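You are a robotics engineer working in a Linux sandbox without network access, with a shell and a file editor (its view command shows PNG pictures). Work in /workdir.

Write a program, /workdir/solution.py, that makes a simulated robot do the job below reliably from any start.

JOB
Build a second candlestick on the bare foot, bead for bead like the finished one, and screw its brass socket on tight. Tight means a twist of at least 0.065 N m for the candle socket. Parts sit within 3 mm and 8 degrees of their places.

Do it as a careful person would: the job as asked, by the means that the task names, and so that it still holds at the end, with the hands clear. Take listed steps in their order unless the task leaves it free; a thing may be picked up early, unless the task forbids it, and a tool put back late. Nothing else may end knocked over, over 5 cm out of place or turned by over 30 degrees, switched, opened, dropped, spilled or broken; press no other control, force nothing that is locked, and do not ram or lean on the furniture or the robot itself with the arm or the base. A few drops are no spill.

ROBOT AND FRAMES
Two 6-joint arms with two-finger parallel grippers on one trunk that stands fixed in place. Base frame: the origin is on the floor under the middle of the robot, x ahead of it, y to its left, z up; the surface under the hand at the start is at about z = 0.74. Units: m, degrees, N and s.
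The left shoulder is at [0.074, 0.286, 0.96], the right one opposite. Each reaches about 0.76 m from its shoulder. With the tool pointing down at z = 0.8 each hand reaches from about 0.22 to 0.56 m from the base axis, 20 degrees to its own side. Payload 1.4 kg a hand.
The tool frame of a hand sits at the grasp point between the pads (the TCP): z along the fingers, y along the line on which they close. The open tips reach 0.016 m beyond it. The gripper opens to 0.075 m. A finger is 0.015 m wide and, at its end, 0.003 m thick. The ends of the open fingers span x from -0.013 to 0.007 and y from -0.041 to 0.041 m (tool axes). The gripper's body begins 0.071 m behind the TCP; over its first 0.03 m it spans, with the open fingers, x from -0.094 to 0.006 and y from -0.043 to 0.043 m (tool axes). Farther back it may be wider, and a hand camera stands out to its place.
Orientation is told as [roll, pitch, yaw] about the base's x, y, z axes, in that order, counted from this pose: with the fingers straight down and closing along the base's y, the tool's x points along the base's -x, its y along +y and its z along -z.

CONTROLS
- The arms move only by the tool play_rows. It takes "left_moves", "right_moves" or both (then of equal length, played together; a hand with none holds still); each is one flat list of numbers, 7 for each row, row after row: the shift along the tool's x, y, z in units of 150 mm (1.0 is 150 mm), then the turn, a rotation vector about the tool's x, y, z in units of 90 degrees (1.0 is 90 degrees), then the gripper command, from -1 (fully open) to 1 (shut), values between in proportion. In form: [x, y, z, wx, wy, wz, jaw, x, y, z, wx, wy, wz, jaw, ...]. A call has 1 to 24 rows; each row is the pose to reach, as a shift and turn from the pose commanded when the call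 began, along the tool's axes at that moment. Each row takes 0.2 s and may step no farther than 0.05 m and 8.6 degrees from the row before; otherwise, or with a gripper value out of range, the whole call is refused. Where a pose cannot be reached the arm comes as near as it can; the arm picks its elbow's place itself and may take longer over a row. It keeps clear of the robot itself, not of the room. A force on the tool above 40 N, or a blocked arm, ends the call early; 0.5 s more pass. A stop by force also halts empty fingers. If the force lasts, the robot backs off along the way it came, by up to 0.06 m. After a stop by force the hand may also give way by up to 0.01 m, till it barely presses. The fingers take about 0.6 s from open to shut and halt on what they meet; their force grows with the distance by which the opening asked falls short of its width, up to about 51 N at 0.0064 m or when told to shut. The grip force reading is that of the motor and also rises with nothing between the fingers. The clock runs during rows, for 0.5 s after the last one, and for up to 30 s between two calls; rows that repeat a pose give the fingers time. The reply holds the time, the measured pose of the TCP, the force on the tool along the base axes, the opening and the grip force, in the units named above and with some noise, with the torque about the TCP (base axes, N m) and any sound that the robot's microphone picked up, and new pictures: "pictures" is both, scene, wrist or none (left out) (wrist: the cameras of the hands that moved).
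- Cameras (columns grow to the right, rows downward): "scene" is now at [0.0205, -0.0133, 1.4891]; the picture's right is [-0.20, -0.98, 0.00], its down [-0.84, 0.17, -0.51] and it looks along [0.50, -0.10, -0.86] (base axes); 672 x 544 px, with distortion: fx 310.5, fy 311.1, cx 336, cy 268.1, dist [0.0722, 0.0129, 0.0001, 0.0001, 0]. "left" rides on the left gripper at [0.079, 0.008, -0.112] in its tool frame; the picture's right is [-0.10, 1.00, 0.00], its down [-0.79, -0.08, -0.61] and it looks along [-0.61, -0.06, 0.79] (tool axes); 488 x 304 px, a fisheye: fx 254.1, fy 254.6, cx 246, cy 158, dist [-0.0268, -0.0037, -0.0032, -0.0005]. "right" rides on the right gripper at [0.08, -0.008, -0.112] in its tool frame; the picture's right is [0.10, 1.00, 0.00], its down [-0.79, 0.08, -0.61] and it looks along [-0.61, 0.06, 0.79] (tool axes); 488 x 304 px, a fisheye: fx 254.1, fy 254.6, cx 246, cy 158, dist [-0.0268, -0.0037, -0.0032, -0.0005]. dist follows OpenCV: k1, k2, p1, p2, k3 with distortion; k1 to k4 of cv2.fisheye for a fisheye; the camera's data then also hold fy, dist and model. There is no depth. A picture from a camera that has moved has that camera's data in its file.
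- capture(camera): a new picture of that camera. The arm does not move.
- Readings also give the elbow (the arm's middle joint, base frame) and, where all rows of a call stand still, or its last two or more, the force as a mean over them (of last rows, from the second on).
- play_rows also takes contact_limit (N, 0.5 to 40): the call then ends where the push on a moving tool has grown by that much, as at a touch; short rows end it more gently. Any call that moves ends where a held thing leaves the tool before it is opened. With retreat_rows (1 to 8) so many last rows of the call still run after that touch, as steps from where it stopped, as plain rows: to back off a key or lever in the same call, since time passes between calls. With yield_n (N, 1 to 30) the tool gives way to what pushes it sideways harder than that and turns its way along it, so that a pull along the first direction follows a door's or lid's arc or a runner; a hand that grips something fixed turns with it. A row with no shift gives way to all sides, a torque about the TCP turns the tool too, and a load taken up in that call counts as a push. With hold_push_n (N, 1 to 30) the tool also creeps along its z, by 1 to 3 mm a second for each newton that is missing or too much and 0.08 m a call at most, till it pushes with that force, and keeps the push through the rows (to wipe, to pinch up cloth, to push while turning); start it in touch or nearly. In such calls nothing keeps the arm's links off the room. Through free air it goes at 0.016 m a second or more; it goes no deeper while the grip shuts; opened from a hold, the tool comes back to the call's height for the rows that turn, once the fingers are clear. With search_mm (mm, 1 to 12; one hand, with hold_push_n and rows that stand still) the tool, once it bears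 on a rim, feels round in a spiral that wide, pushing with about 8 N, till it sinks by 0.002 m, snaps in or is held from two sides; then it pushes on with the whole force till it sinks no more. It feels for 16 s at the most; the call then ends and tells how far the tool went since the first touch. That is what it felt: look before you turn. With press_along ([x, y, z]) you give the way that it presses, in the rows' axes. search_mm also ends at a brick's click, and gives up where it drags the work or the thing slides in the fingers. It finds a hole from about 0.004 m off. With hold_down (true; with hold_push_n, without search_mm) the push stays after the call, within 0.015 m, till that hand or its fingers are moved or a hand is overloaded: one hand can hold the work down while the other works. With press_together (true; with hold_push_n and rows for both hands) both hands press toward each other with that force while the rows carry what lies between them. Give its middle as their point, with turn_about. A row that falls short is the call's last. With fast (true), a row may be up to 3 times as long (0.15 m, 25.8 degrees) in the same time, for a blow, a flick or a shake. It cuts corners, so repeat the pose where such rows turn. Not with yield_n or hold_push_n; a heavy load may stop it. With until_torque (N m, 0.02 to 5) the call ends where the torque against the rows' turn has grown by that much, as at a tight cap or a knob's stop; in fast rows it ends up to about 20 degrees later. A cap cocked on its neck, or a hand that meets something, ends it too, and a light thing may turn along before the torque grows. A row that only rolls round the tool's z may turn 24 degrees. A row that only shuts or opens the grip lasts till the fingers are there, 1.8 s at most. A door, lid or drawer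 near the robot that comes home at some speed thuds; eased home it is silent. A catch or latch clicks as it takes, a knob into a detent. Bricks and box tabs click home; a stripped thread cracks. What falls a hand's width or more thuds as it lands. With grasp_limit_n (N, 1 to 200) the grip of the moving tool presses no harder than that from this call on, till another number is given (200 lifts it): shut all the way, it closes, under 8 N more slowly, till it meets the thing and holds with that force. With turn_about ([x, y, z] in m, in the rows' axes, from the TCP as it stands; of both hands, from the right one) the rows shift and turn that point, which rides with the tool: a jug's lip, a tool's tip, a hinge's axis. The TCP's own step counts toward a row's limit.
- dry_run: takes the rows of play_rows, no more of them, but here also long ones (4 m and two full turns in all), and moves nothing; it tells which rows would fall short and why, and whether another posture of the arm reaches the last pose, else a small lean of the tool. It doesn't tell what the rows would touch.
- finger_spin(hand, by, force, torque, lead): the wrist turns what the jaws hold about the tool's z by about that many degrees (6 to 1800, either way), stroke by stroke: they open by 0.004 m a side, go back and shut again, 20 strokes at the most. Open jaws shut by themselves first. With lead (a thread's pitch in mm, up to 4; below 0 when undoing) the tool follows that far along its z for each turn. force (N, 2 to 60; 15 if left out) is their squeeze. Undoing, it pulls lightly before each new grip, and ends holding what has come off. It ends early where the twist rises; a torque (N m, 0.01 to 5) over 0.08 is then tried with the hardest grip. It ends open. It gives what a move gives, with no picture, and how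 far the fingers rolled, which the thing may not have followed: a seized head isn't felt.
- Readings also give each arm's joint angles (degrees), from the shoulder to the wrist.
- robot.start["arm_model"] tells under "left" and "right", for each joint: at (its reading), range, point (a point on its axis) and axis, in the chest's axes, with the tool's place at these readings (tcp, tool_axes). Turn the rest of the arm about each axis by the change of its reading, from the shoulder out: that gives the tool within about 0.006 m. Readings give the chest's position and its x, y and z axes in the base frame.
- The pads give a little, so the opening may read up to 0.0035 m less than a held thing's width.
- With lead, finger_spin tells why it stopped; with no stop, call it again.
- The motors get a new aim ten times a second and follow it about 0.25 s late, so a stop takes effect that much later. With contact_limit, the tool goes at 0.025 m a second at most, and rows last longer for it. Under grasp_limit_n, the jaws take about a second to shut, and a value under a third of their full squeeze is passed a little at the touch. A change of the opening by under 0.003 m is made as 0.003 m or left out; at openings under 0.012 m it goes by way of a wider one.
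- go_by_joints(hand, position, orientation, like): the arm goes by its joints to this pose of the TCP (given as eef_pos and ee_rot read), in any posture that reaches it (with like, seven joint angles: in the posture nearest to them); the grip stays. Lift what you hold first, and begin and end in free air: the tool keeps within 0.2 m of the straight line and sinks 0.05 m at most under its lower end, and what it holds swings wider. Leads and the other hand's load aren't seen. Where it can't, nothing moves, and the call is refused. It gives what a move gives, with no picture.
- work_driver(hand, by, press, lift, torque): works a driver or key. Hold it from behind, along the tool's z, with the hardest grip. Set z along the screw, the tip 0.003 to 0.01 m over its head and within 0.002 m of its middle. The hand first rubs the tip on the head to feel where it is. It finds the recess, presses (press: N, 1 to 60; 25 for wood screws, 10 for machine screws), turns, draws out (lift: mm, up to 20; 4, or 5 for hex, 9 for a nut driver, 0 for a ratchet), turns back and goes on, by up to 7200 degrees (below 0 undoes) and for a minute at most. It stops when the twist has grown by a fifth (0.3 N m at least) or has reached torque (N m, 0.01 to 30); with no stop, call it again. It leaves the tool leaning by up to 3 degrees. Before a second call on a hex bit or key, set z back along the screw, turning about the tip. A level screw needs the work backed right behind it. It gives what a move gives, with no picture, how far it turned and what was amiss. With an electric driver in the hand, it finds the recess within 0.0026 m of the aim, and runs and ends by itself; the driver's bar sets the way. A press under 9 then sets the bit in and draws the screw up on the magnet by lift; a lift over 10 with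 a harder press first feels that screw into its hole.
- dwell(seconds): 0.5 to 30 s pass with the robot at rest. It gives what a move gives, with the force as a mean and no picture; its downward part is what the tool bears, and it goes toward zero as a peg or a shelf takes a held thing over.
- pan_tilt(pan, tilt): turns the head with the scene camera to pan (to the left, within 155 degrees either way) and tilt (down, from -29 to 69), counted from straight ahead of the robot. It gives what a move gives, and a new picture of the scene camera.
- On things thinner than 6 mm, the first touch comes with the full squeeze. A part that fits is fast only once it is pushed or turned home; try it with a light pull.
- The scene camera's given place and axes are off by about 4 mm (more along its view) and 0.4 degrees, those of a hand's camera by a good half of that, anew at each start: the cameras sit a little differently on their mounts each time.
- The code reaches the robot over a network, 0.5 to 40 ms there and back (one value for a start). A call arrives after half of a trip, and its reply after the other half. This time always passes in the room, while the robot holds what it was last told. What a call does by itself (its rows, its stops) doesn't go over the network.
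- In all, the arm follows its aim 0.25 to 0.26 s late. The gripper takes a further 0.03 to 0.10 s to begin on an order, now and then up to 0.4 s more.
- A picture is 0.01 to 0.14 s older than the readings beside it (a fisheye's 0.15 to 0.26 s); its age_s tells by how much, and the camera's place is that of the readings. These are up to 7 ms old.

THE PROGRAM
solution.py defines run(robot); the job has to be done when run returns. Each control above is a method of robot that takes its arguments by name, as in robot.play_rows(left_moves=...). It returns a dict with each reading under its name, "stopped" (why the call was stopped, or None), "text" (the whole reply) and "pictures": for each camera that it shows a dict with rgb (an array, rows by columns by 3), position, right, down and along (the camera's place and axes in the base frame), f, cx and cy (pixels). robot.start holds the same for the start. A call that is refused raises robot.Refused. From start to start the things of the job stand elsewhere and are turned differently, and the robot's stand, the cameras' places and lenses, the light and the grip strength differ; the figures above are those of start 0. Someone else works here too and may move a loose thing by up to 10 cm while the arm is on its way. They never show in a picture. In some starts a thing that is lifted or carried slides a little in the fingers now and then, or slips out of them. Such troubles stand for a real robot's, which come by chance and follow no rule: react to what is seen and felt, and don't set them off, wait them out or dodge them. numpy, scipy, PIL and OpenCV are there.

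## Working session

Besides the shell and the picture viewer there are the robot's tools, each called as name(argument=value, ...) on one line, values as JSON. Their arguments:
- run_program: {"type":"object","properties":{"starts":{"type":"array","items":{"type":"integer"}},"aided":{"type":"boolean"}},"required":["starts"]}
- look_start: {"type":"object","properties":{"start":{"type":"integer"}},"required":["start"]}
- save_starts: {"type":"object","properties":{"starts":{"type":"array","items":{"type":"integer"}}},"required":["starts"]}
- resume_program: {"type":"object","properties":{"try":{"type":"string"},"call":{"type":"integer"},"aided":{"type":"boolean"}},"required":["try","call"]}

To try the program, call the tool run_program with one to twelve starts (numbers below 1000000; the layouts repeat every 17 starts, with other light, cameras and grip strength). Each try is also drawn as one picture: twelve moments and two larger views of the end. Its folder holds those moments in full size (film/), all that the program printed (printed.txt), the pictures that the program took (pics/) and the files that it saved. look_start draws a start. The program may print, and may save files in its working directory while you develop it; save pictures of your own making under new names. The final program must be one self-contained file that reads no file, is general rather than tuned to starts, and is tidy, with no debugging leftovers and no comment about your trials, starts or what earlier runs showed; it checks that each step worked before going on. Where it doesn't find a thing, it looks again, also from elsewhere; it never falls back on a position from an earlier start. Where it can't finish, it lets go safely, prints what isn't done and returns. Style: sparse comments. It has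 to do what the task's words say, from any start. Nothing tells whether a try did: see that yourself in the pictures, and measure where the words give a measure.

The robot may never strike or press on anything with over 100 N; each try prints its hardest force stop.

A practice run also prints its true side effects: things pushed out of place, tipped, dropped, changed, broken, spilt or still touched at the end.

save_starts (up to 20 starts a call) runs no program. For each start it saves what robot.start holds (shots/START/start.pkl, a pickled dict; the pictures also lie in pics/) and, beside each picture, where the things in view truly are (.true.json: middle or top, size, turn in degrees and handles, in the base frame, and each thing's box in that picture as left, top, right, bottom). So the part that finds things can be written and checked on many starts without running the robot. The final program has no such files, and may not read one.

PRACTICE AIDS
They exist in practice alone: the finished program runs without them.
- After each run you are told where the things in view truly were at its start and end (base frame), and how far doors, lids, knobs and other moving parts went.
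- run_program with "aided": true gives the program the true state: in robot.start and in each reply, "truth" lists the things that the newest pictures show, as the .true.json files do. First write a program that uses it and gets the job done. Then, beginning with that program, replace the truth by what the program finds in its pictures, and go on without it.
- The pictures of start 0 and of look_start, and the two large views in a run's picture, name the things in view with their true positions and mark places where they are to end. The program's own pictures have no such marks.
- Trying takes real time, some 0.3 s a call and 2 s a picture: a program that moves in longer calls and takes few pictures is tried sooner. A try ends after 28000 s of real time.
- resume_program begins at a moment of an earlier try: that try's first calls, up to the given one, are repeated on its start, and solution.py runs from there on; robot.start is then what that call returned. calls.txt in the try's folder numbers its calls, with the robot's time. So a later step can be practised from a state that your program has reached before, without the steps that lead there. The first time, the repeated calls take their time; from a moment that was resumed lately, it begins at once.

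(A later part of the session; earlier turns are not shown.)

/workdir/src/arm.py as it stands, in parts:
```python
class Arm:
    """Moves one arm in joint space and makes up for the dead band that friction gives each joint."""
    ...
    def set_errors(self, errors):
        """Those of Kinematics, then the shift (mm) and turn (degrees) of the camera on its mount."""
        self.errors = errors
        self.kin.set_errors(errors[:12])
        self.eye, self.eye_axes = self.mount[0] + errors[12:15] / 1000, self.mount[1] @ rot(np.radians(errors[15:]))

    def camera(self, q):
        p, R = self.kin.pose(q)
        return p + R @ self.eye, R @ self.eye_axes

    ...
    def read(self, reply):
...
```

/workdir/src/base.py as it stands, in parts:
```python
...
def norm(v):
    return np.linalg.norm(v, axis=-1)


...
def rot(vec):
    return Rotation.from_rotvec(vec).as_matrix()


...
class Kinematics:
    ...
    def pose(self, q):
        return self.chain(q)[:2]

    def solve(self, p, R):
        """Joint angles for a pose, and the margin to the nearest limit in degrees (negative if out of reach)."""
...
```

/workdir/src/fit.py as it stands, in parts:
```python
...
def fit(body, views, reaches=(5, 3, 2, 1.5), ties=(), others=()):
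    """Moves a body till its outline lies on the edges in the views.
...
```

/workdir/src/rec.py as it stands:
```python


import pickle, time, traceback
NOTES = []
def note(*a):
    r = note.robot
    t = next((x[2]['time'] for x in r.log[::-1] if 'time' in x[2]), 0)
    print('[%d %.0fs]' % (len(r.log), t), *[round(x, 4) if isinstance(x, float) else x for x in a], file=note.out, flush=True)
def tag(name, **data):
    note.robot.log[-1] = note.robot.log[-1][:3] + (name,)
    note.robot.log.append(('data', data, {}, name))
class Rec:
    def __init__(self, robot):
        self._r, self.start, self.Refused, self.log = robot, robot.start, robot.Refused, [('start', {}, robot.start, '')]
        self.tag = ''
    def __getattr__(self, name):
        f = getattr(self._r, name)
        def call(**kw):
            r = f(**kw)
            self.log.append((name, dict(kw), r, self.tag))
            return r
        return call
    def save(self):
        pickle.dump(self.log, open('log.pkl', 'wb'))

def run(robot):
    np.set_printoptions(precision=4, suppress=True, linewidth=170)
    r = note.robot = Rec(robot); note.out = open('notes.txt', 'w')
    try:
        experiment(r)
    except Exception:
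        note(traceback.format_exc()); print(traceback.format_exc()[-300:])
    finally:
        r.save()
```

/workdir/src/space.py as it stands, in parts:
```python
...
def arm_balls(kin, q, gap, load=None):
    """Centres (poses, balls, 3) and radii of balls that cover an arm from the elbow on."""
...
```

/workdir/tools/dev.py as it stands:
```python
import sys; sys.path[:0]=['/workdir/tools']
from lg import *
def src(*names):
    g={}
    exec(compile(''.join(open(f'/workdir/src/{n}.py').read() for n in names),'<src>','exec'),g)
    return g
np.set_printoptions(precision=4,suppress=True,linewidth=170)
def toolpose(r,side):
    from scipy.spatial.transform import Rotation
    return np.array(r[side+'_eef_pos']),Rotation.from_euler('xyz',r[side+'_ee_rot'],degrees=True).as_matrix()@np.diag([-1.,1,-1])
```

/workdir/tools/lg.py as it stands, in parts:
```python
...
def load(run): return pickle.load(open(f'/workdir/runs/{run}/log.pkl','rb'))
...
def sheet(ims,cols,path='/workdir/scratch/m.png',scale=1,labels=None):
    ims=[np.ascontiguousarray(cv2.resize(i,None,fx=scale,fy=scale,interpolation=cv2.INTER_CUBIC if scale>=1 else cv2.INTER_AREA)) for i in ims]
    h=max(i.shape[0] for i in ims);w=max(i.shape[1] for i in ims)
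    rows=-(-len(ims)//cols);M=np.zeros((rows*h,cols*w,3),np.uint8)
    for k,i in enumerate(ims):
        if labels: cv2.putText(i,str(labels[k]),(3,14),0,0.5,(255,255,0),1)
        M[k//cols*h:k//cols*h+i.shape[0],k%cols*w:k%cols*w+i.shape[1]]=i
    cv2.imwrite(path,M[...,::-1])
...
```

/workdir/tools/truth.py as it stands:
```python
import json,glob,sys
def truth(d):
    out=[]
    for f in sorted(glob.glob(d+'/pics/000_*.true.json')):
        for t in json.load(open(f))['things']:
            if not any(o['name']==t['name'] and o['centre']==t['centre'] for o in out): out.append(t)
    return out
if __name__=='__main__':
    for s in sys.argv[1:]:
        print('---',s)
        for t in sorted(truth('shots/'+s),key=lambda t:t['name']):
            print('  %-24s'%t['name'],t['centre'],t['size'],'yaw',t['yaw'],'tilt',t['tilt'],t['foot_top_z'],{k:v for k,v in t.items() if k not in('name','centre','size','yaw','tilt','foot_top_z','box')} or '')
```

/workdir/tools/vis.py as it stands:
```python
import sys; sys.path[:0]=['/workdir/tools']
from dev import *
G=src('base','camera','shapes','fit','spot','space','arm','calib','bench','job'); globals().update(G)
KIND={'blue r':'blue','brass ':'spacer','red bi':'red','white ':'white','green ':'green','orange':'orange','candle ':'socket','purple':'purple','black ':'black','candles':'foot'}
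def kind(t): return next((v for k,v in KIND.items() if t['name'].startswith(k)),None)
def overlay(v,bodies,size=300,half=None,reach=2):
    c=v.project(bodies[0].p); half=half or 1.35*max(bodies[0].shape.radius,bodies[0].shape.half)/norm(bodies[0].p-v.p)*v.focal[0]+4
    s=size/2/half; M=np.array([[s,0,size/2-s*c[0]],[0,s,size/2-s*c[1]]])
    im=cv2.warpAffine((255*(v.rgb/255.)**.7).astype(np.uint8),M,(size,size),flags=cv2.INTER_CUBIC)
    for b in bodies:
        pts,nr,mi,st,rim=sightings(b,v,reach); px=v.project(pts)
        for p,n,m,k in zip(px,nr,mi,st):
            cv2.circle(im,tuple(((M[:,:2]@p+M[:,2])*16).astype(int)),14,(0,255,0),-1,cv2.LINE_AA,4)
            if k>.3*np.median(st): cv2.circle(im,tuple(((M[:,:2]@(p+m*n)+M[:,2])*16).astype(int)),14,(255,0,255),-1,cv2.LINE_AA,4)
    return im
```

run_program(starts=[0,1], aided=true)

```text
start 0: the program crashed; ended at 0 s after 0 calls; force stops 0; side effects: none; picture: runs/014_start0/film.png
truly, at the start (base frame, m): candlestick foot middle [0.493, -0.074, 0.834], turned -90.0 degrees; blue round bead middle [0.481, -0.306, 0.764], turned -47.0 degrees; brass spacer bead middle [0.407, -0.035, 0.755], turned 4.0 degrees; red bicone bead middle [0.258, -0.185, 0.752], turned -60.0 degrees; white disc bead middle [0.364, 0.111, 0.756], turned -81.0 degrees; green barrel bead middle [0.299, -0.063, 0.754], turned -167.0 degrees; brass spacer bead middle [0.345, 0.057, 0.755], turned -96.0 degrees; orange round bead middle [0.346, -0.114, 0.761], turned 62.0 degrees; candle socket middle [0.533, -0.222, 0.761], turned 115.0 degrees; finished candlestick middle [0.477, 0.092, 0.848], turned -92.0 degrees; purple round bead middle [0.349, -0.306, 0.764], turned -92.0 degrees; black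 barrel bead middle [0.422, 0.004, 0.764], turned -92.0 degrees; blue project board middle [0.418, -0.096, 0.745], turned -92.0 degrees
truly, at the end (base frame, m): candlestick foot middle [0.493, -0.074, 0.834], turned -90.0 degrees; blue round bead middle [0.481, -0.306, 0.764], turned -47.0 degrees; brass spacer bead middle [0.407, -0.035, 0.755], turned 4.0 degrees; red bicone bead middle [0.258, -0.185, 0.752], turned -60.0 degrees; white disc bead middle [0.364, 0.111, 0.756], turned -81.0 degrees; green barrel bead middle [0.299, -0.063, 0.754], turned -167.0 degrees; brass spacer bead middle [0.345, 0.057, 0.755], turned -96.0 degrees; orange round bead middle [0.346, -0.114, 0.761], turned 62.0 degrees; candle socket middle [0.533, -0.222, 0.761], turned 115.0 degrees; finished candlestick middle [0.477, 0.092, 0.848], turned -92.0 degrees; purple round bead middle [0.349, -0.306, 0.764], turned -92.0 degrees; black barrel bead middle [0.422, 0.004, 0.764], turned -92.0 degrees; blue project board middle [0.418, -0.096, 0.745], turned -92.0 degrees
Traceback (most recent call last):
  File "solution.py", line 243, in <module>
    'stack': Shape('brass', [[(17, -62), (17, 74)], [(21, 84), (21, 113)]]),
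             ~~~~~^^^^^^^^^^^^^^^^^^^^^^^^^^^^^^^^^^^^^^^^^^^^^^^^^^^^^^^^^
  File "solution.py", line 218, in __init__
    sole = self.profile[self.profile[:, 1] < 1e-4 - self.half, 0].max()
ValueError: zero-size array to reduction operation maximum which has no identity

start 1: the program crashed; ended at 0 s after 0 calls; force stops 0; side effects: none; picture: runs/014_start1/film.png
truly, at the start (base frame, m): candlestick foot middle [0.313, -0.026, 0.834], turned 1.0 degrees; blue round bead middle [0.253, 0.164, 0.757], turned 36.0 degrees; brass spacer bead middle [0.45, 0.069, 0.755], turned -16.0 degrees; red bicone bead middle [0.417, -0.187, 0.762], turned -47.0 degrees; white disc bead middle [0.362, 0.063, 0.756], turned -144.0 degrees; green barrel bead middle [0.423, -0.037, 0.764], turned 72.0 degrees; brass spacer bead middle [0.311, 0.301, 0.751], turned 162.0 degrees; orange round bead middle [0.297, -0.143, 0.751], turned -169.0 degrees; candle socket middle [0.483, -0.105, 0.769], turned -60.0 degrees; black barrel bead middle [0.415, 0.147, 0.764], turned -90.0 degrees; finished candlestick middle [0.467, 0.237, 0.848], turned -90.0 degrees; blue project board middle [0.415, 0.047, 0.745], turned -90.0 degrees; purple round bead middle [0.355, -0.165, 0.764], turned -90.0 degrees
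truly, at the end (base frame, m): candlestick foot middle [0.313, -0.026, 0.834], turned 1.0 degrees; blue round bead middle [0.253, 0.164, 0.757], turned 36.0 degrees; brass spacer bead middle [0.45, 0.069, 0.755], turned -16.0 degrees; red bicone bead middle [0.417, -0.187, 0.762], turned -47.0 degrees; white disc bead middle [0.362, 0.063, 0.756], turned -144.0 degrees; green barrel bead middle [0.423, -0.037, 0.764], turned 72.0 degrees; brass spacer bead middle [0.311, 0.301, 0.751], turned 162.0 degrees; orange round bead middle [0.297, -0.143, 0.751], turned -169.0 degrees; candle socket middle [0.483, -0.105, 0.769], turned -60.0 degrees; black barrel bead middle [0.415, 0.147, 0.764], turned -90.0 degrees; finished candlestick middle [0.467, 0.237, 0.848], turned -90.0 degrees; blue project board middle [0.415, 0.047, 0.745], turned -90.0 degrees; purple round bead middle [0.355, -0.165, 0.764], turned -90.0 degrees
Traceback (most recent call last):
  File "solution.py", line 243, in <module>
    'stack': Shape('brass', [[(17, -62), (17, 74)], [(21, 84), (21, 113)]]),
             ~~~~~^^^^^^^^^^^^^^^^^^^^^^^^^^^^^^^^^^^^^^^^^^^^^^^^^^^^^^^^^
  File "solution.py", line 218, in __init__
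    sole = self.profile[self.profile[:, 1] < 1e-4 - self.half, 0].max()
ValueError: zero-size array to reduction operation maximum which has no identity
```

```bash
cd /workdir && sed -i 's/self.profile\[self.profile\[:, 1\] < 1e-4 - self.half, 0\]/self.profile[self.profile[:, 1] < self.profile[:, 1].min() + 1e-4, 0]/' src/shapes.py && cat > mk.sh <<'E'
#!/bin/sh
cd /workdir/src; cat base.py camera.py shapes.py fit.py spot.py space.py arm.py calib.py bench.py $(ls model.py grasp.py 2>/dev/null) job.py rec.py ../scratch/$1.py > ../solution.py; cd ..; python3 -c "import runpy;runpy.run_path('solution.py')"; python3 tools/names.py
E
cat > tools/names.py <<'E'
# reports global names and self.attributes that are used but never defined
import ast,builtins,sys
t=ast.parse(open(sys.argv[1] if len(sys.argv)>1 else '/workdir/solution.py').read())
import symtable
src=open(sys.argv[1] if len(sys.argv)>1 else '/workdir/solution.py').read()
top=symtable.symtable(src,'s','exec'); G={s.get_name() for s in top.get_symbols() if s.is_assigned() or s.is_imported() or s.is_namespace()}|set(dir(builtins))
def walk(tb):
    for s in tb.get_symbols():
        if s.is_global() and s.get_name() not in G: print('undefined',s.get_name(),'in',tb.get_name())
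    for c in tb.get_children(): walk(c)
walk(top)
defined={n.name for n in ast.walk(t) if isinstance(n,ast.FunctionDef)}|{n.attr for n in ast.walk(t) if isinstance(n,ast.Attribute) and isinstance(n.ctx,ast.Store)}
for n in ast.walk(t):
    if isinstance(n,ast.Attribute) and isinstance(n.value,ast.Name) and n.value.id in('self','arm','bench','job','body','view','thing','held','foot') and n.attr not in defined: print('no attr',n.attr,n.lineno)
E
./mk.sh e9 && python3 tools/mock.py 0
```

```text
undefined self in top
             ~~~~~~~~~~~~~~~~^^
  File "/workdir/solution.py", line 1054, in get_bearings
    bench.update(scene)
    ~~~~~~~~~~~~^^^^^^^
  File "/workdir/solution.py", line 954, in update
    raise Trouble('the two feet are not both in sight')
<run_path>.Trouble: the two feet are not both in sight

calls 5 time 8.700000000000003
```

```bash
cd /workdir && sed -i 's/if s.is_global() and s.get_name() not in G/if s.is_global() and not s.is_parameter() and s.get_name() not in G/' tools/names.py; ./mk.sh e9; python3 tools/mock.py 4; python3 tools/mock.py 7
```

```text
calls 95 time 231.29999999999634
white the left arm finds no free way
calls 112 time 266.59999999999474
```

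run_program(starts=[0], aided=true)

```text
start 0: the program ran to its end; ended at 227 s after 91 calls; force stops 0; side effects: none; picture: runs/015_start0/film.png
truly, at the start (base frame, m): candlestick foot middle [0.493, -0.074, 0.834], turned -90.0 degrees; blue round bead middle [0.481, -0.306, 0.764], turned -47.0 degrees; brass spacer bead middle [0.407, -0.035, 0.755], turned 4.0 degrees; red bicone bead middle [0.258, -0.185, 0.752], turned -60.0 degrees; white disc bead middle [0.364, 0.111, 0.756], turned -81.0 degrees; green barrel bead middle [0.299, -0.063, 0.754], turned -167.0 degrees; brass spacer bead middle [0.345, 0.057, 0.755], turned -96.0 degrees; orange round bead middle [0.346, -0.114, 0.761], turned 62.0 degrees; candle socket middle [0.533, -0.222, 0.761], turned 115.0 degrees; finished candlestick middle [0.477, 0.092, 0.848], turned -92.0 degrees; purple round bead middle [0.349, -0.306, 0.764], turned -92.0 degrees; black barrel bead middle [0.422, 0.004, 0.764], turned -92.0 degrees; blue project board middle [0.418, -0.096, 0.745], turned -92.0 degrees
truly, at the end (base frame, m): candlestick foot middle [0.493, -0.074, 0.834], turned -90.0 degrees; blue round bead middle [0.481, -0.306, 0.764], turned -47.0 degrees; brass spacer bead middle [0.407, -0.035, 0.755], turned 4.0 degrees; red bicone bead middle [0.258, -0.185, 0.752], turned -60.0 degrees; white disc bead middle [0.364, 0.111, 0.756], turned -81.0 degrees; green barrel bead middle [0.299, -0.063, 0.754], turned -167.0 degrees; brass spacer bead middle [0.345, 0.057, 0.755], turned -96.0 degrees; orange round bead middle [0.346, -0.114, 0.761], turned 62.0 degrees; candle socket middle [0.533, -0.222, 0.761], turned 115.0 degrees; purple round bead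 middle [0.349, -0.306, 0.764], turned -92.0 degrees
```

View /workdir/runs/015_start0/film.png

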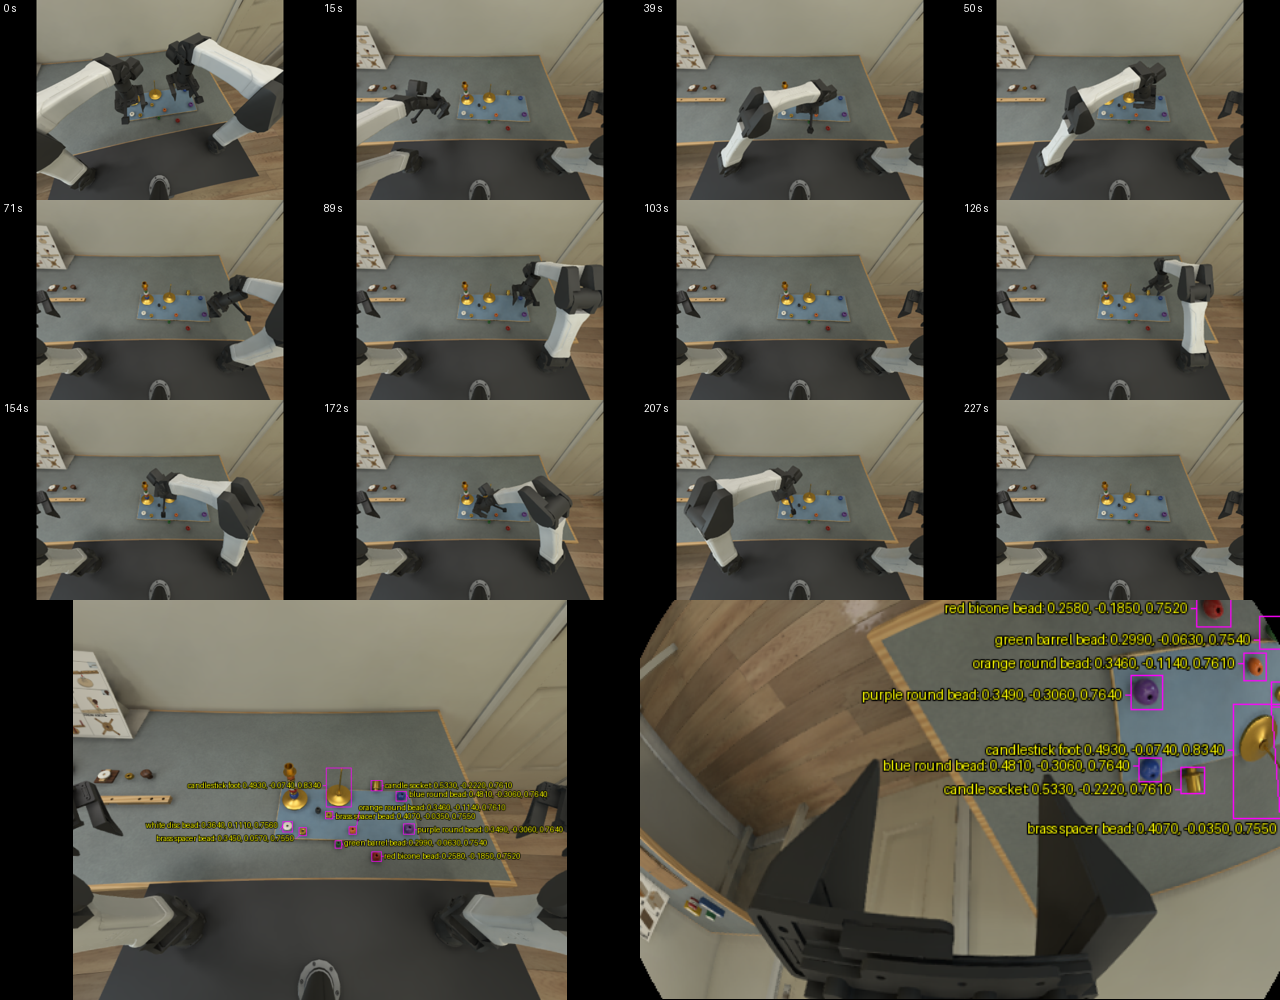

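```bash
cd /workdir; cut -c1-400 runs/015_start0/notes.txt; python3 - <<'E'
import sys; sys.path.insert(0,'tools')
from dev import *
L=load('015_start0')
sheet([p['rgb'] for n,kw,r,t in L if t=='close' and n!='data' for p in r['pictures'].values()],5,scale=.6)
print([t['name'] for t in L[-1][2]['truth']])
E
```

```text
[40 95s] calibration 72 0.8902 [('red', array([ 0.2557, -0.1839,  0.759 ])), ('orange', array([ 0.3483, -0.1148,  0.758 ])), ('spacer', array([0.3462, 0.0584, 0.7525])), ('spacer', array([ 0.4107, -0.0342,  0.7525])), ('socket', array([ 0.543 , -0.2243,  0.7525])), ('green', array([ 0.298 , -0.0631,  0.761 ])), ('blue', array([ 0.4857, -0.3081,  0.761 ])), ('purple', array([ 0.353 , -0.3095,  0.76
['candlestick foot', 'blue round bead', 'brass spacer bead', 'red bicone bead', 'white disc bead', 'green barrel bead', 'brass spacer bead', 'orange round bead', 'candle socket', 'purple round bead']
```

View /workdir/scratch/m.png

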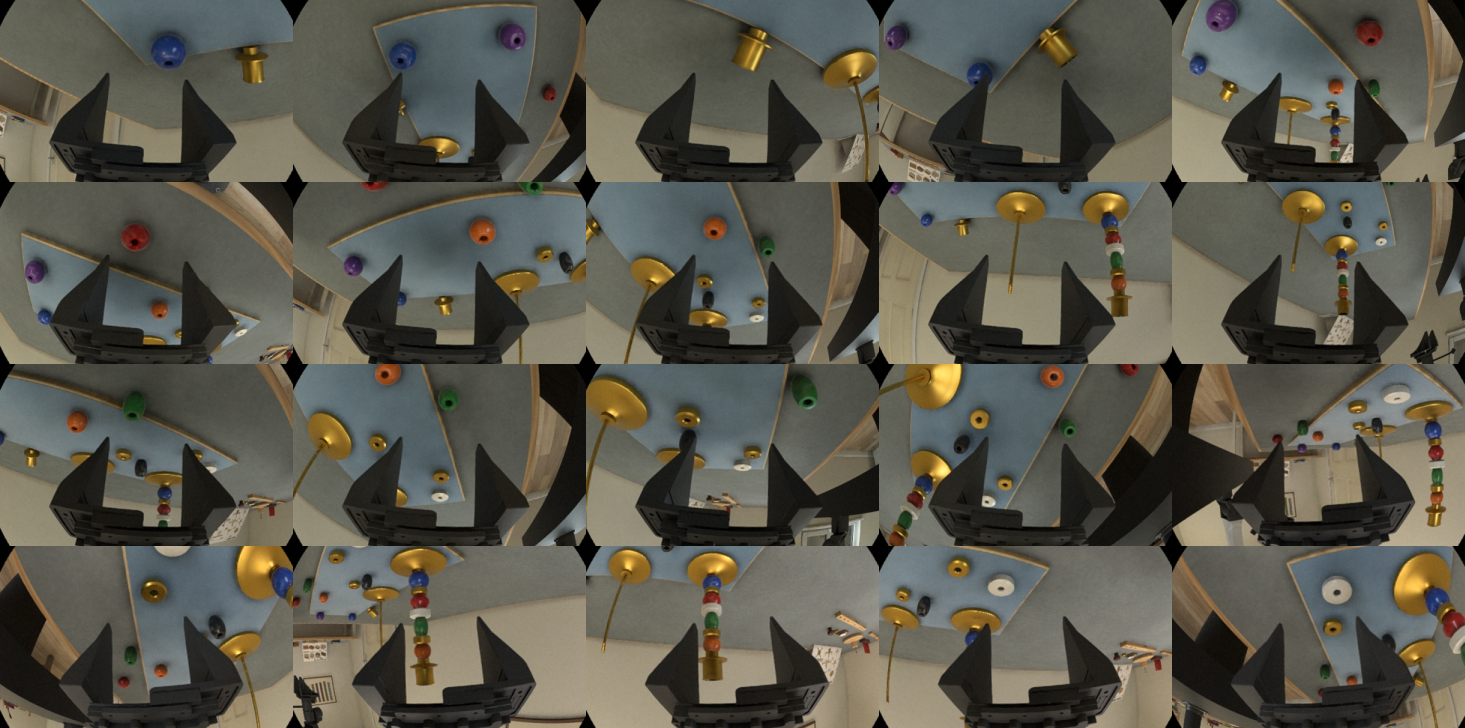

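run_program(starts=[35,37,39,41,42,43,46,48,50], aided=true)

```text
start 35: the program ran to its end; ended at 215 s after 88 calls; force stops 0; side effects: none; picture: runs/016_start35/film.png
truly, at the start (base frame, m): candlestick foot middle [0.313, -0.026, 0.834], turned 1.0 degrees; blue round bead middle [0.253, 0.164, 0.757], turned 36.0 degrees; brass spacer bead middle [0.45, 0.069, 0.755], turned -16.0 degrees; red bicone bead middle [0.417, -0.187, 0.762], turned -47.0 degrees; white disc bead middle [0.362, 0.063, 0.756], turned -144.0 degrees; green barrel bead middle [0.423, -0.037, 0.764], turned 72.0 degrees; brass spacer bead middle [0.311, 0.301, 0.751], turned 162.0 degrees; orange round bead middle [0.297, -0.143, 0.751], turned -169.0 degrees; candle socket middle [0.483, -0.105, 0.769], turned -60.0 degrees; purple round bead middle [0.355, -0.165, 0.764], turned -90.0 degrees; black barrel bead middle [0.415, 0.147, 0.764], turned -90.0 degrees; finished candlestick middle [0.467, 0.237, 0.848], turned -90.0 degrees; blue project board middle [0.415, 0.047, 0.745], turned -90.0 degrees
truly, at the end (base frame, m): candlestick foot middle [0.313, -0.026, 0.834], turned 1.0 degrees; blue round bead middle [0.253, 0.164, 0.757], turned 36.0 degrees; brass spacer bead middle [0.45, 0.069, 0.755], turned -16.0 degrees; red bicone bead middle [0.417, -0.187, 0.762], turned -47.0 degrees; white disc bead middle [0.362, 0.063, 0.756], turned -144.0 degrees; green barrel bead middle [0.391, -0.084, 0.764], turned 69.0 degrees; brass spacer bead middle [0.311, 0.301, 0.751], turned 162.0 degrees; orange round bead middle [0.297, -0.143, 0.751], turned -169.0 degrees; candle socket middle [0.487, -0.1, 0.769], turned -17.0 degrees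; finished candlestick middle [0.467, 0.237, 0.848], turned -90.0 degrees; purple round bead middle [0.355, -0.165, 0.764], turned -90.0 degrees; black barrel bead middle [0.415, 0.147, 0.764], turned -90.0 degrees

start 37: the program ran to its end; ended at 231 s after 89 calls; force stops 0; side effects: none; picture: runs/016_start37/film.png
truly, at the start (base frame, m): candlestick foot middle [0.461, -0.05, 0.834], turned 165.0 degrees; blue round bead middle [0.233, -0.268, 0.757], turned -100.0 degrees; brass spacer bead middle [0.368, -0.059, 0.755], turned -177.0 degrees; red bicone bead middle [0.465, -0.197, 0.762], turned -150.0 degrees; white disc bead middle [0.255, 0.069, 0.754], turned -178.0 degrees; green barrel bead middle [0.483, -0.138, 0.754], turned 37.0 degrees; brass spacer bead middle [0.252, -0.175, 0.751], turned 41.0 degrees; orange round bead middle [0.228, 0.166, 0.753], turned 152.0 degrees; candle socket middle [0.291, -0.058, 0.769], turned -152.0 degrees; purple round bead middle [0.305, -0.265, 0.764], turned -90.0 degrees; black barrel bead middle [0.365, 0.047, 0.764], turned -90.0 degrees; finished candlestick middle [0.417, 0.137, 0.848], turned -90.0 degrees; blue project board middle [0.365, -0.053, 0.745], turned -90.0 degrees
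truly, at the end (base frame, m): candlestick foot middle [0.461, -0.05, 0.834], turned 165.0 degrees; blue round bead middle [0.233, -0.268, 0.757], turned -100.0 degrees; brass spacer bead middle [0.368, -0.059, 0.755], turned -177.0 degrees; red bicone bead middle [0.465, -0.197, 0.762], turned -150.0 degrees; white disc bead middle [0.255, 0.069, 0.754], turned -178.0 degrees; green barrel bead middle [0.483, -0.138, 0.754], turned 37.0 degrees; brass spacer bead middle [0.252, -0.175, 0.751], turned 41.0 degrees; orange round bead middle [0.228, 0.166, 0.753], turned 152.0 degrees; candle socket middle [0.291, -0.058, 0.769], turned -152.0 degrees; purple round bead middle [0.305, -0.265, 0.764], turned -90.0 degrees; finished candlestick middle [0.417, 0.137, 0.848], turned -90.0 degrees
spacer the right arm finds no free way

start 39: the program ran to its end; ended at 205 s after 82 calls; force stops 0; side effects: none; picture: runs/016_start39/film.png
truly, at the start (base frame, m): candlestick foot middle [0.563, -0.009, 0.834], turned -86.0 degrees; blue round bead middle [0.409, -0.131, 0.756], turned 141.0 degrees; brass spacer bead middle [0.445, 0.244, 0.751], turned 70.0 degrees; red bicone bead middle [0.612, 0.081, 0.762], turned -87.0 degrees; white disc bead middle [0.403, 0.138, 0.753], turned 85.0 degrees; green barrel bead middle [0.478, -0.018, 0.764], turned -140.0 degrees; brass spacer bead middle [0.554, 0.08, 0.755], turned -84.0 degrees; orange round bead middle [0.47, 0.191, 0.761], turned 69.0 degrees; candle socket middle [0.566, -0.256, 0.769], turned -93.0 degrees; purple round bead middle [0.476, -0.226, 0.764], turned -86.0 degrees; blue project board middle [0.523, -0.011, 0.745], turned -86.0 degrees; black barrel bead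 middle [0.517, 0.089, 0.764], turned -86.0 degrees; finished candlestick middle [0.563, 0.182, 0.848], turned -86.0 degrees
truly, at the end (base frame, m): candlestick foot middle [0.563, -0.009, 0.834], turned -86.0 degrees; blue round bead middle [0.409, -0.131, 0.756], turned 141.0 degrees; brass spacer bead middle [0.445, 0.244, 0.751], turned 70.0 degrees; red bicone bead middle [0.612, 0.081, 0.762], turned -87.0 degrees; white disc bead middle [0.403, 0.138, 0.753], turned 85.0 degrees; green barrel bead middle [0.478, -0.018, 0.764], turned -140.0 degrees; brass spacer bead middle [0.554, 0.08, 0.755], turned -84.0 degrees; orange round bead middle [0.47, 0.191, 0.761], turned 69.0 degrees; candle socket middle [0.566, -0.256, 0.769], turned -93.0 degrees; purple round bead middle [0.476, -0.226, 0.764], turned -86.0 degrees
spacer the left arm finds no free way
spacer the left arm finds no free way

start 41: the program ran to its end; ended at 211 s after 87 calls; force stops 0; side effects: none; picture: runs/016_start41/film.png
truly, at the start (base frame, m): candlestick foot middle [0.427, 0.003, 0.834], turned -169.0 degrees; blue round bead middle [0.293, -0.223, 0.754], turned 106.0 degrees; brass spacer bead middle [0.299, 0.081, 0.755], turned -31.0 degrees; red bicone bead middle [0.423, -0.219, 0.762], turned 158.0 degrees; white disc bead middle [0.298, 0.231, 0.756], turned -157.0 degrees; green barrel bead middle [0.341, 0.156, 0.764], turned -174.0 degrees; brass spacer bead middle [0.295, -0.035, 0.751], turned -122.0 degrees; orange round bead middle [0.372, -0.115, 0.761], turned 176.0 degrees; candle socket middle [0.533, -0.139, 0.76], turned 109.0 degrees; finished candlestick middle [0.448, 0.192, 0.848], turned -87.0 degrees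; black barrel bead middle [0.402, 0.099, 0.764], turned -87.0 degrees; purple round bead middle [0.36, -0.216, 0.764], turned -87.0 degrees; blue project board middle [0.408, -0.001, 0.745], turned -87.0 degrees
truly, at the end (base frame, m): candlestick foot middle [0.427, 0.003, 0.834], turned -169.0 degrees; blue round bead middle [0.293, -0.223, 0.754], turned 106.0 degrees; brass spacer bead middle [0.299, 0.081, 0.755], turned -31.0 degrees; red bicone bead middle [0.423, -0.219, 0.762], turned 158.0 degrees; white disc bead middle [0.298, 0.231, 0.756], turned -157.0 degrees; green barrel bead middle [0.341, 0.156, 0.764], turned -174.0 degrees; brass spacer bead middle [0.295, -0.035, 0.751], turned -122.0 degrees; orange round bead middle [0.372, -0.115, 0.761], turned 176.0 degrees; candle socket middle [0.533, -0.139, 0.76], turned 109.0 degrees; purple round bead middle [0.36, -0.216, 0.764], turned -87.0 degrees; finished candlestick middle [0.448, 0.192, 0.848], turned -87.0 degrees

start 42: the program ran to its end; ended at 238 s after 92 calls; force stops 0; side effects: none; picture: runs/016_start42/film.png
truly, at the start (base frame, m): candlestick foot middle [0.545, 0.097, 0.831], turned 130.0 degrees; blue round bead middle [0.344, 0.101, 0.764], turned 108.0 degrees; brass spacer bead middle [0.416, -0.095, 0.755], turned 175.0 degrees; red bicone bead middle [0.419, 0.059, 0.762], turned 0.0 degrees; white disc bead middle [0.354, 0.017, 0.756], turned -126.0 degrees; green barrel bead middle [0.397, -0.158, 0.764], turned 6.0 degrees; brass spacer bead middle [0.469, -0.209, 0.752], turned -155.0 degrees; orange round bead middle [0.26, -0.101, 0.751], turned -11.0 degrees; candle socket middle [0.515, -0.036, 0.769], turned -58.0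 degrees; purple round bead middle [0.355, -0.165, 0.764], turned -90.0 degrees; finished candlestick middle [0.467, 0.237, 0.848], turned -90.0 degrees; blue project board middle [0.415, 0.047, 0.745], turned -90.0 degrees; black barrel bead middle [0.415, 0.147, 0.764], turned -90.0 degrees
truly, at the end (base frame, m): candlestick foot middle [0.545, 0.097, 0.831], turned 130.0 degrees; blue round bead middle [0.344, 0.101, 0.764], turned 108.0 degrees; brass spacer bead middle [0.416, -0.095, 0.755], turned 175.0 degrees; red bicone bead middle [0.419, 0.059, 0.762], turned 0.0 degrees; white disc bead middle [0.354, 0.017, 0.756], turned -126.0 degrees; green barrel bead middle [0.458, -0.104, 0.764], turned 7.0 degrees; brass spacer bead middle [0.469, -0.209, 0.752], turned -155.0 degrees; orange round bead middle [0.26, -0.101, 0.751], turned -11.0 degrees; candle socket middle [0.555, -0.036, 0.759], turned -99.0 degrees; finished candlestick middle [0.467, 0.237, 0.848], turned -90.0 degrees; purple round bead middle [0.355, -0.165, 0.764], turned -90.0 degrees

start 43: the program ran to its end; ended at 218 s after 88 calls; force stops 0; side effects: none; picture: runs/016_start43/film.png
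truly, at the start (base frame, m): candlestick foot middle [0.341, -0.056, 0.832], turned 161.0 degrees; blue round bead middle [0.444, -0.352, 0.754], turned 163.0 degrees; brass spacer bead middle [0.347, -0.156, 0.752], turned -103.0 degrees; red bicone bead middle [0.468, -0.01, 0.762], turned -102.0 degrees; white disc bead middle [0.389, 0.038, 0.756], turned -94.0 degrees; green barrel bead middle [0.478, -0.187, 0.764], turned 1.0 degrees; brass spacer bead middle [0.454, -0.133, 0.755], turned 117.0 degrees; orange round bead middle [0.56, -0.144, 0.761], turned -29.0 degrees; candle socket middle [0.568, 0.042, 0.769], turned -156.0 degrees; purple round bead middle [0.39, -0.258, 0.764], turned -94.0 degrees; blue project board middle [0.466, -0.051, 0.745], turned -94.0 degrees; black barrel bead middle [0.473, 0.048, 0.764], turned -94.0 degrees; finished candlestick middle [0.532, 0.134, 0.848], turned -94.0 degrees
truly, at the end (base frame, m): candlestick foot middle [0.341, -0.056, 0.832], turned 161.0 degrees; blue round bead middle [0.444, -0.352, 0.754], turned 163.0 degrees; brass spacer bead middle [0.285, -0.131, 0.745], turned -107.0 degrees; red bicone bead middle [0.468, -0.01, 0.762], turned -102.0 degrees; white disc bead middle [0.389, 0.038, 0.756], turned -94.0 degrees; green barrel bead middle [0.478, -0.187, 0.764], turned 1.0 degrees; brass spacer bead middle [0.454, -0.133, 0.755], turned 117.0 degrees; orange round bead middle [0.56, -0.144, 0.761], turned -29.0 degrees; candle socket middle [0.568, 0.042, 0.769], turned -156.0 degrees; purple round bead middle [0.39, -0.258, 0.764], turned -94.0 degrees
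socket the left arm cannot look there

start 46: the program ran to its end; ended at 211 s after 88 calls; force stops 0; side effects: none; picture: runs/016_start46/film.png
truly, at the start (base frame, m): candlestick foot middle [0.432, 0.265, 0.832], turned -82.0 degrees; blue round bead middle [0.423, -0.051, 0.764], turned -143.0 degrees; brass spacer bead middle [0.4, 0.005, 0.751], turned -170.0 degrees; red bicone bead middle [0.435, 0.144, 0.762], turned 42.0 degrees; white disc bead middle [0.472, 0.087, 0.756], turned 102.0 degrees; green barrel bead middle [0.633, 0.052, 0.751], turned -178.0 degrees; brass spacer bead middle [0.51, -0.038, 0.755], turned -13.0 degrees; orange round bead middle [0.615, -0.086, 0.761], turned 162.0 degrees; candle socket middle [0.576, -0.196, 0.769], turned 7.0 degrees; purple round bead middle [0.447, -0.217, 0.764], turned -92.0 degrees; blue project board middle [0.514, -0.007, 0.745], turned -92.0 degrees; black barrel bead middle [0.517, 0.093, 0.764], turned -92.0 degrees; finished candlestick middle [0.572, 0.182, 0.848], turned -92.0 degrees
truly, at the end (base frame, m): candlestick foot middle [0.416, 0.338, 0.824], turned -91.0 degrees; blue round bead middle [0.423, -0.051, 0.764], turned -143.0 degrees; brass spacer bead middle [0.4, 0.005, 0.751], turned -170.0 degrees; red bicone bead middle [0.435, 0.144, 0.762], turned 42.0 degrees; white disc bead middle [0.472, 0.087, 0.756], turned 102.0 degrees; green barrel bead middle [0.633, 0.052, 0.751], turned -178.0 degrees; brass spacer bead middle [0.51, -0.038, 0.755], turned -13.0 degrees; orange round bead middle [0.615, -0.086, 0.761], turned 162.0 degrees; candle socket middle [0.576, -0.196, 0.769], turned 7.0 degrees; purple round bead middle [0.447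, -0.217, 0.764], turned -92.0 degrees

start 48: the program ran to its end; ended at 213 s after 88 calls; force stops 0; side effects: none; picture: runs/016_start48/film.png
truly, at the start (base frame, m): candlestick foot middle [0.576, -0.045, 0.834], turned 79.0 degrees; blue round bead middle [0.277, -0.207, 0.757], turned 83.0 degrees; brass spacer bead middle [0.396, 0.109, 0.755], turned 121.0 degrees; red bicone bead middle [0.398, -0.04, 0.762], turned 155.0 degrees; white disc bead middle [0.381, -0.174, 0.756], turned 102.0 degrees; green barrel bead middle [0.475, -0.215, 0.764], turned 85.0 degrees; brass spacer bead middle [0.442, -0.152, 0.755], turned -85.0 degrees; orange round bead middle [0.577, -0.229, 0.761], turned 69.0 degrees; candle socket middle [0.508, -0.161, 0.769], turned -68.0 degrees; purple round bead middle [0.421, -0.284, 0.764], turned -88.0 degrees; black barrel bead middle [0.47, 0.03, 0.764], turned -88.0 degrees; finished candlestick middle [0.518, 0.122, 0.848], turned -88.0 degrees; blue project board middle [0.473, -0.07, 0.745], turned -88.0 degrees
truly, at the end (base frame, m): candlestick foot middle [0.576, -0.045, 0.834], turned 79.0 degrees; blue round bead middle [0.277, -0.207, 0.757], turned 83.0 degrees; brass spacer bead middle [0.396, 0.109, 0.755], turned 121.0 degrees; red bicone bead middle [0.398, -0.04, 0.762], turned 155.0 degrees; white disc bead middle [0.381, -0.174, 0.756], turned 102.0 degrees; green barrel bead middle [0.475, -0.215, 0.764], turned 85.0 degrees; brass spacer bead middle [0.442, -0.152, 0.755], turned -85.0 degrees; orange round bead middle [0.499, -0.263, 0.761], turned 76.0 degrees; candle socket middle [0.508, -0.161, 0.769], turned -68.0 degrees; purple round bead middle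 [0.421, -0.284, 0.764], turned -88.0 degrees

start 50: the program ran to its end; ended at 212 s after 87 calls; force stops 0; side effects: none; picture: runs/016_start50/film.png
truly, at the start (base frame, m): candlestick foot middle [0.412, -0.091, 0.834], turned -89.0 degrees; blue round bead middle [0.469, -0.272, 0.764], turned 152.0 degrees; brass spacer bead middle [0.256, 0.126, 0.753], turned 50.0 degrees; red bicone bead middle [0.285, -0.214, 0.762], turned -89.0 degrees; white disc bead middle [0.462, 0.008, 0.756], turned 165.0 degrees; green barrel bead middle [0.451, -0.32, 0.764], turned -180.0 degrees; brass spacer bead middle [0.263, -0.262, 0.751], turned 99.0 degrees; orange round bead middle [0.373, -0.3, 0.761], turned 30.0 degrees; candle socket middle [0.404, -0.241, 0.769], turned 18.0 degrees; finished candlestick middle [0.419, 0.099, 0.848], turned -89.0 degrees; black barrel bead middle [0.369, 0.008, 0.764], turned -89.0 degrees; purple round bead middle [0.318, -0.306, 0.764], turned -89.0 degrees; blue project board middle [0.372, -0.092, 0.745], turned -89.0 degrees
truly, at the end (base frame, m): candlestick foot middle [0.412, -0.091, 0.834], turned -89.0 degrees; blue round bead middle [0.469, -0.272, 0.764], turned 152.0 degrees; brass spacer bead middle [0.256, 0.126, 0.753], turned 50.0 degrees; red bicone bead middle [0.285, -0.214, 0.762], turned -89.0 degrees; white disc bead middle [0.462, 0.008, 0.756], turned 165.0 degrees; green barrel bead middle [0.451, -0.32, 0.764], turned -180.0 degrees; brass spacer bead middle [0.263, -0.262, 0.751], turned 99.0 degrees; orange round bead middle [0.373, -0.3, 0.761], turned 30.0 degrees; candle socket middle [0.423, -0.238, 0.77], turned 26.0 degrees; purple round bead middle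 [0.318, -0.306, 0.764], turned -89.0 degrees
white the left arm cannot look there
white the left arm cannot look there
```

```bash
cd /workdir && cat > tools/moves.py <<'E'
# when things moved in an aided run, and how near the arms' modelled surface came meanwhile
import sys,glob; sys.path.insert(0,'/workdir/tools')
from vis import *
class R0:
    def __init__(s,st): s.start=st
def setup(L):
    arms=[Arm(R0(L[0][2]),s) for s in('left','right')]
    D=[kw for n,kw,r,t in L if n=='data' and t=='errors']
    if D:
        for a,e,g in zip(arms,D[0]['errors'],D[0]['gains']): a.set_errors(e); a.gains=g
    return arms,(D[0] if D else None)
def moves(run):
    L=load(run); arms,_=setup(L); last={}; path=[]
    for i,(n,kw,r,tg) in enumerate(L):
        if 'left_eef_pos' in r:
            for a in arms:
                q0=a.q; a.read(r); qs=[a.q]
                if a.side+'_moves' in kw:
                    rows=np.array(kw[a.side+'_moves']).reshape(-1,7); p0,R=a.plain.pose(q0)
                    qs+=[a.plain.solve(p0+R@w[:3]*.15,R@rot(w[3:6]*math.pi/2))[0] for w in rows]
                    path.append((i,a.side,*arm_balls(a.kin,np.array(qs),a.width)))
        T=r.get('truth') or []
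        sp=[t for t in T if 'spacer' in t['name']]
        for t in T:
            k=t['name']; c=np.array(t['centre'])
            if 'spacer' in k:
                old=[x for x in last if 'spacer' in x]
                if len(old)<2 and all(norm(last[x][1]-c)>.003 for x in old): k+=str(len(old))
                else:
                    k=min(old,key=lambda x:norm(last[x][1]-c))
                    if norm(last[k][1]-c)>.003 and len(sp)==2:
                        o=np.array([s for s in sp if s is not t][0]['centre']); k=max(old,key=lambda x:norm(last[x][1]-o))
            if k in last and norm(last[k][1]-c)>.0025:
                j,c0,t0=last[k]; near=min([((norm(ce-c0)-ra).min(),ii,s) for ii,s,ce,ra in path if ii>j] or [(9,0,'')])
                print(run,k[:14],'calls %d-%d'%(j,i),c0,'t%d'%t0,'->',c,'t%d'%t['tilt'],'nearest %.0f mm at %d %s'%(near[0]*1000,near[1],near[2]))
            last[k]=(i,c,t['tilt'])
if __name__=='__main__':
    for pat in sys.argv[1:]:
        for d in sorted(glob.glob('/workdir/runs/'+pat)): moves(d.split('/')[-1])
E
python3 tools/moves.py '016*'
```

```text
016_start35 candle socket calls 61-63 [ 0.483 -0.105  0.769] t0 -> [ 0.487 -0.1    0.769] t0 nearest 40 mm at 63 right
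016_start35 green barrel b calls 64-66 [ 0.423 -0.037  0.764] t0 -> [ 0.391 -0.084  0.764] t0 nearest 8 mm at 66 right
016_start42 green barrel b calls 56-58 [ 0.397 -0.158  0.764] t0 -> [ 0.458 -0.104  0.764] t0 nearest 24 mm at 58 right
016_start42 candle socket calls 68-70 [ 0.515 -0.036  0.769] t0 -> [ 0.555 -0.036  0.759] t106 nearest 22 mm at 70 right
016_start43 brass spacer b calls 57-59 [ 0.347 -0.156  0.752] t45 -> [ 0.285 -0.131  0.745] t0 nearest 39 mm at 59 right
016_start46 candlestick fo calls 5-6 [0.432 0.265 0.832] t12 -> [0.416 0.338 0.824] t0 nearest 128 mm at 6 left
016_start48 orange round b calls 44-46 [ 0.577 -0.229  0.761] t0 -> [ 0.499 -0.263  0.761] t0 nearest 23 mm at 46 right
016_start50 candle socket calls 68-70 [ 0.404 -0.241  0.769] t0 -> [ 0.423 -0.238  0.77 ] t41 nearest 27 mm at 70 right
```

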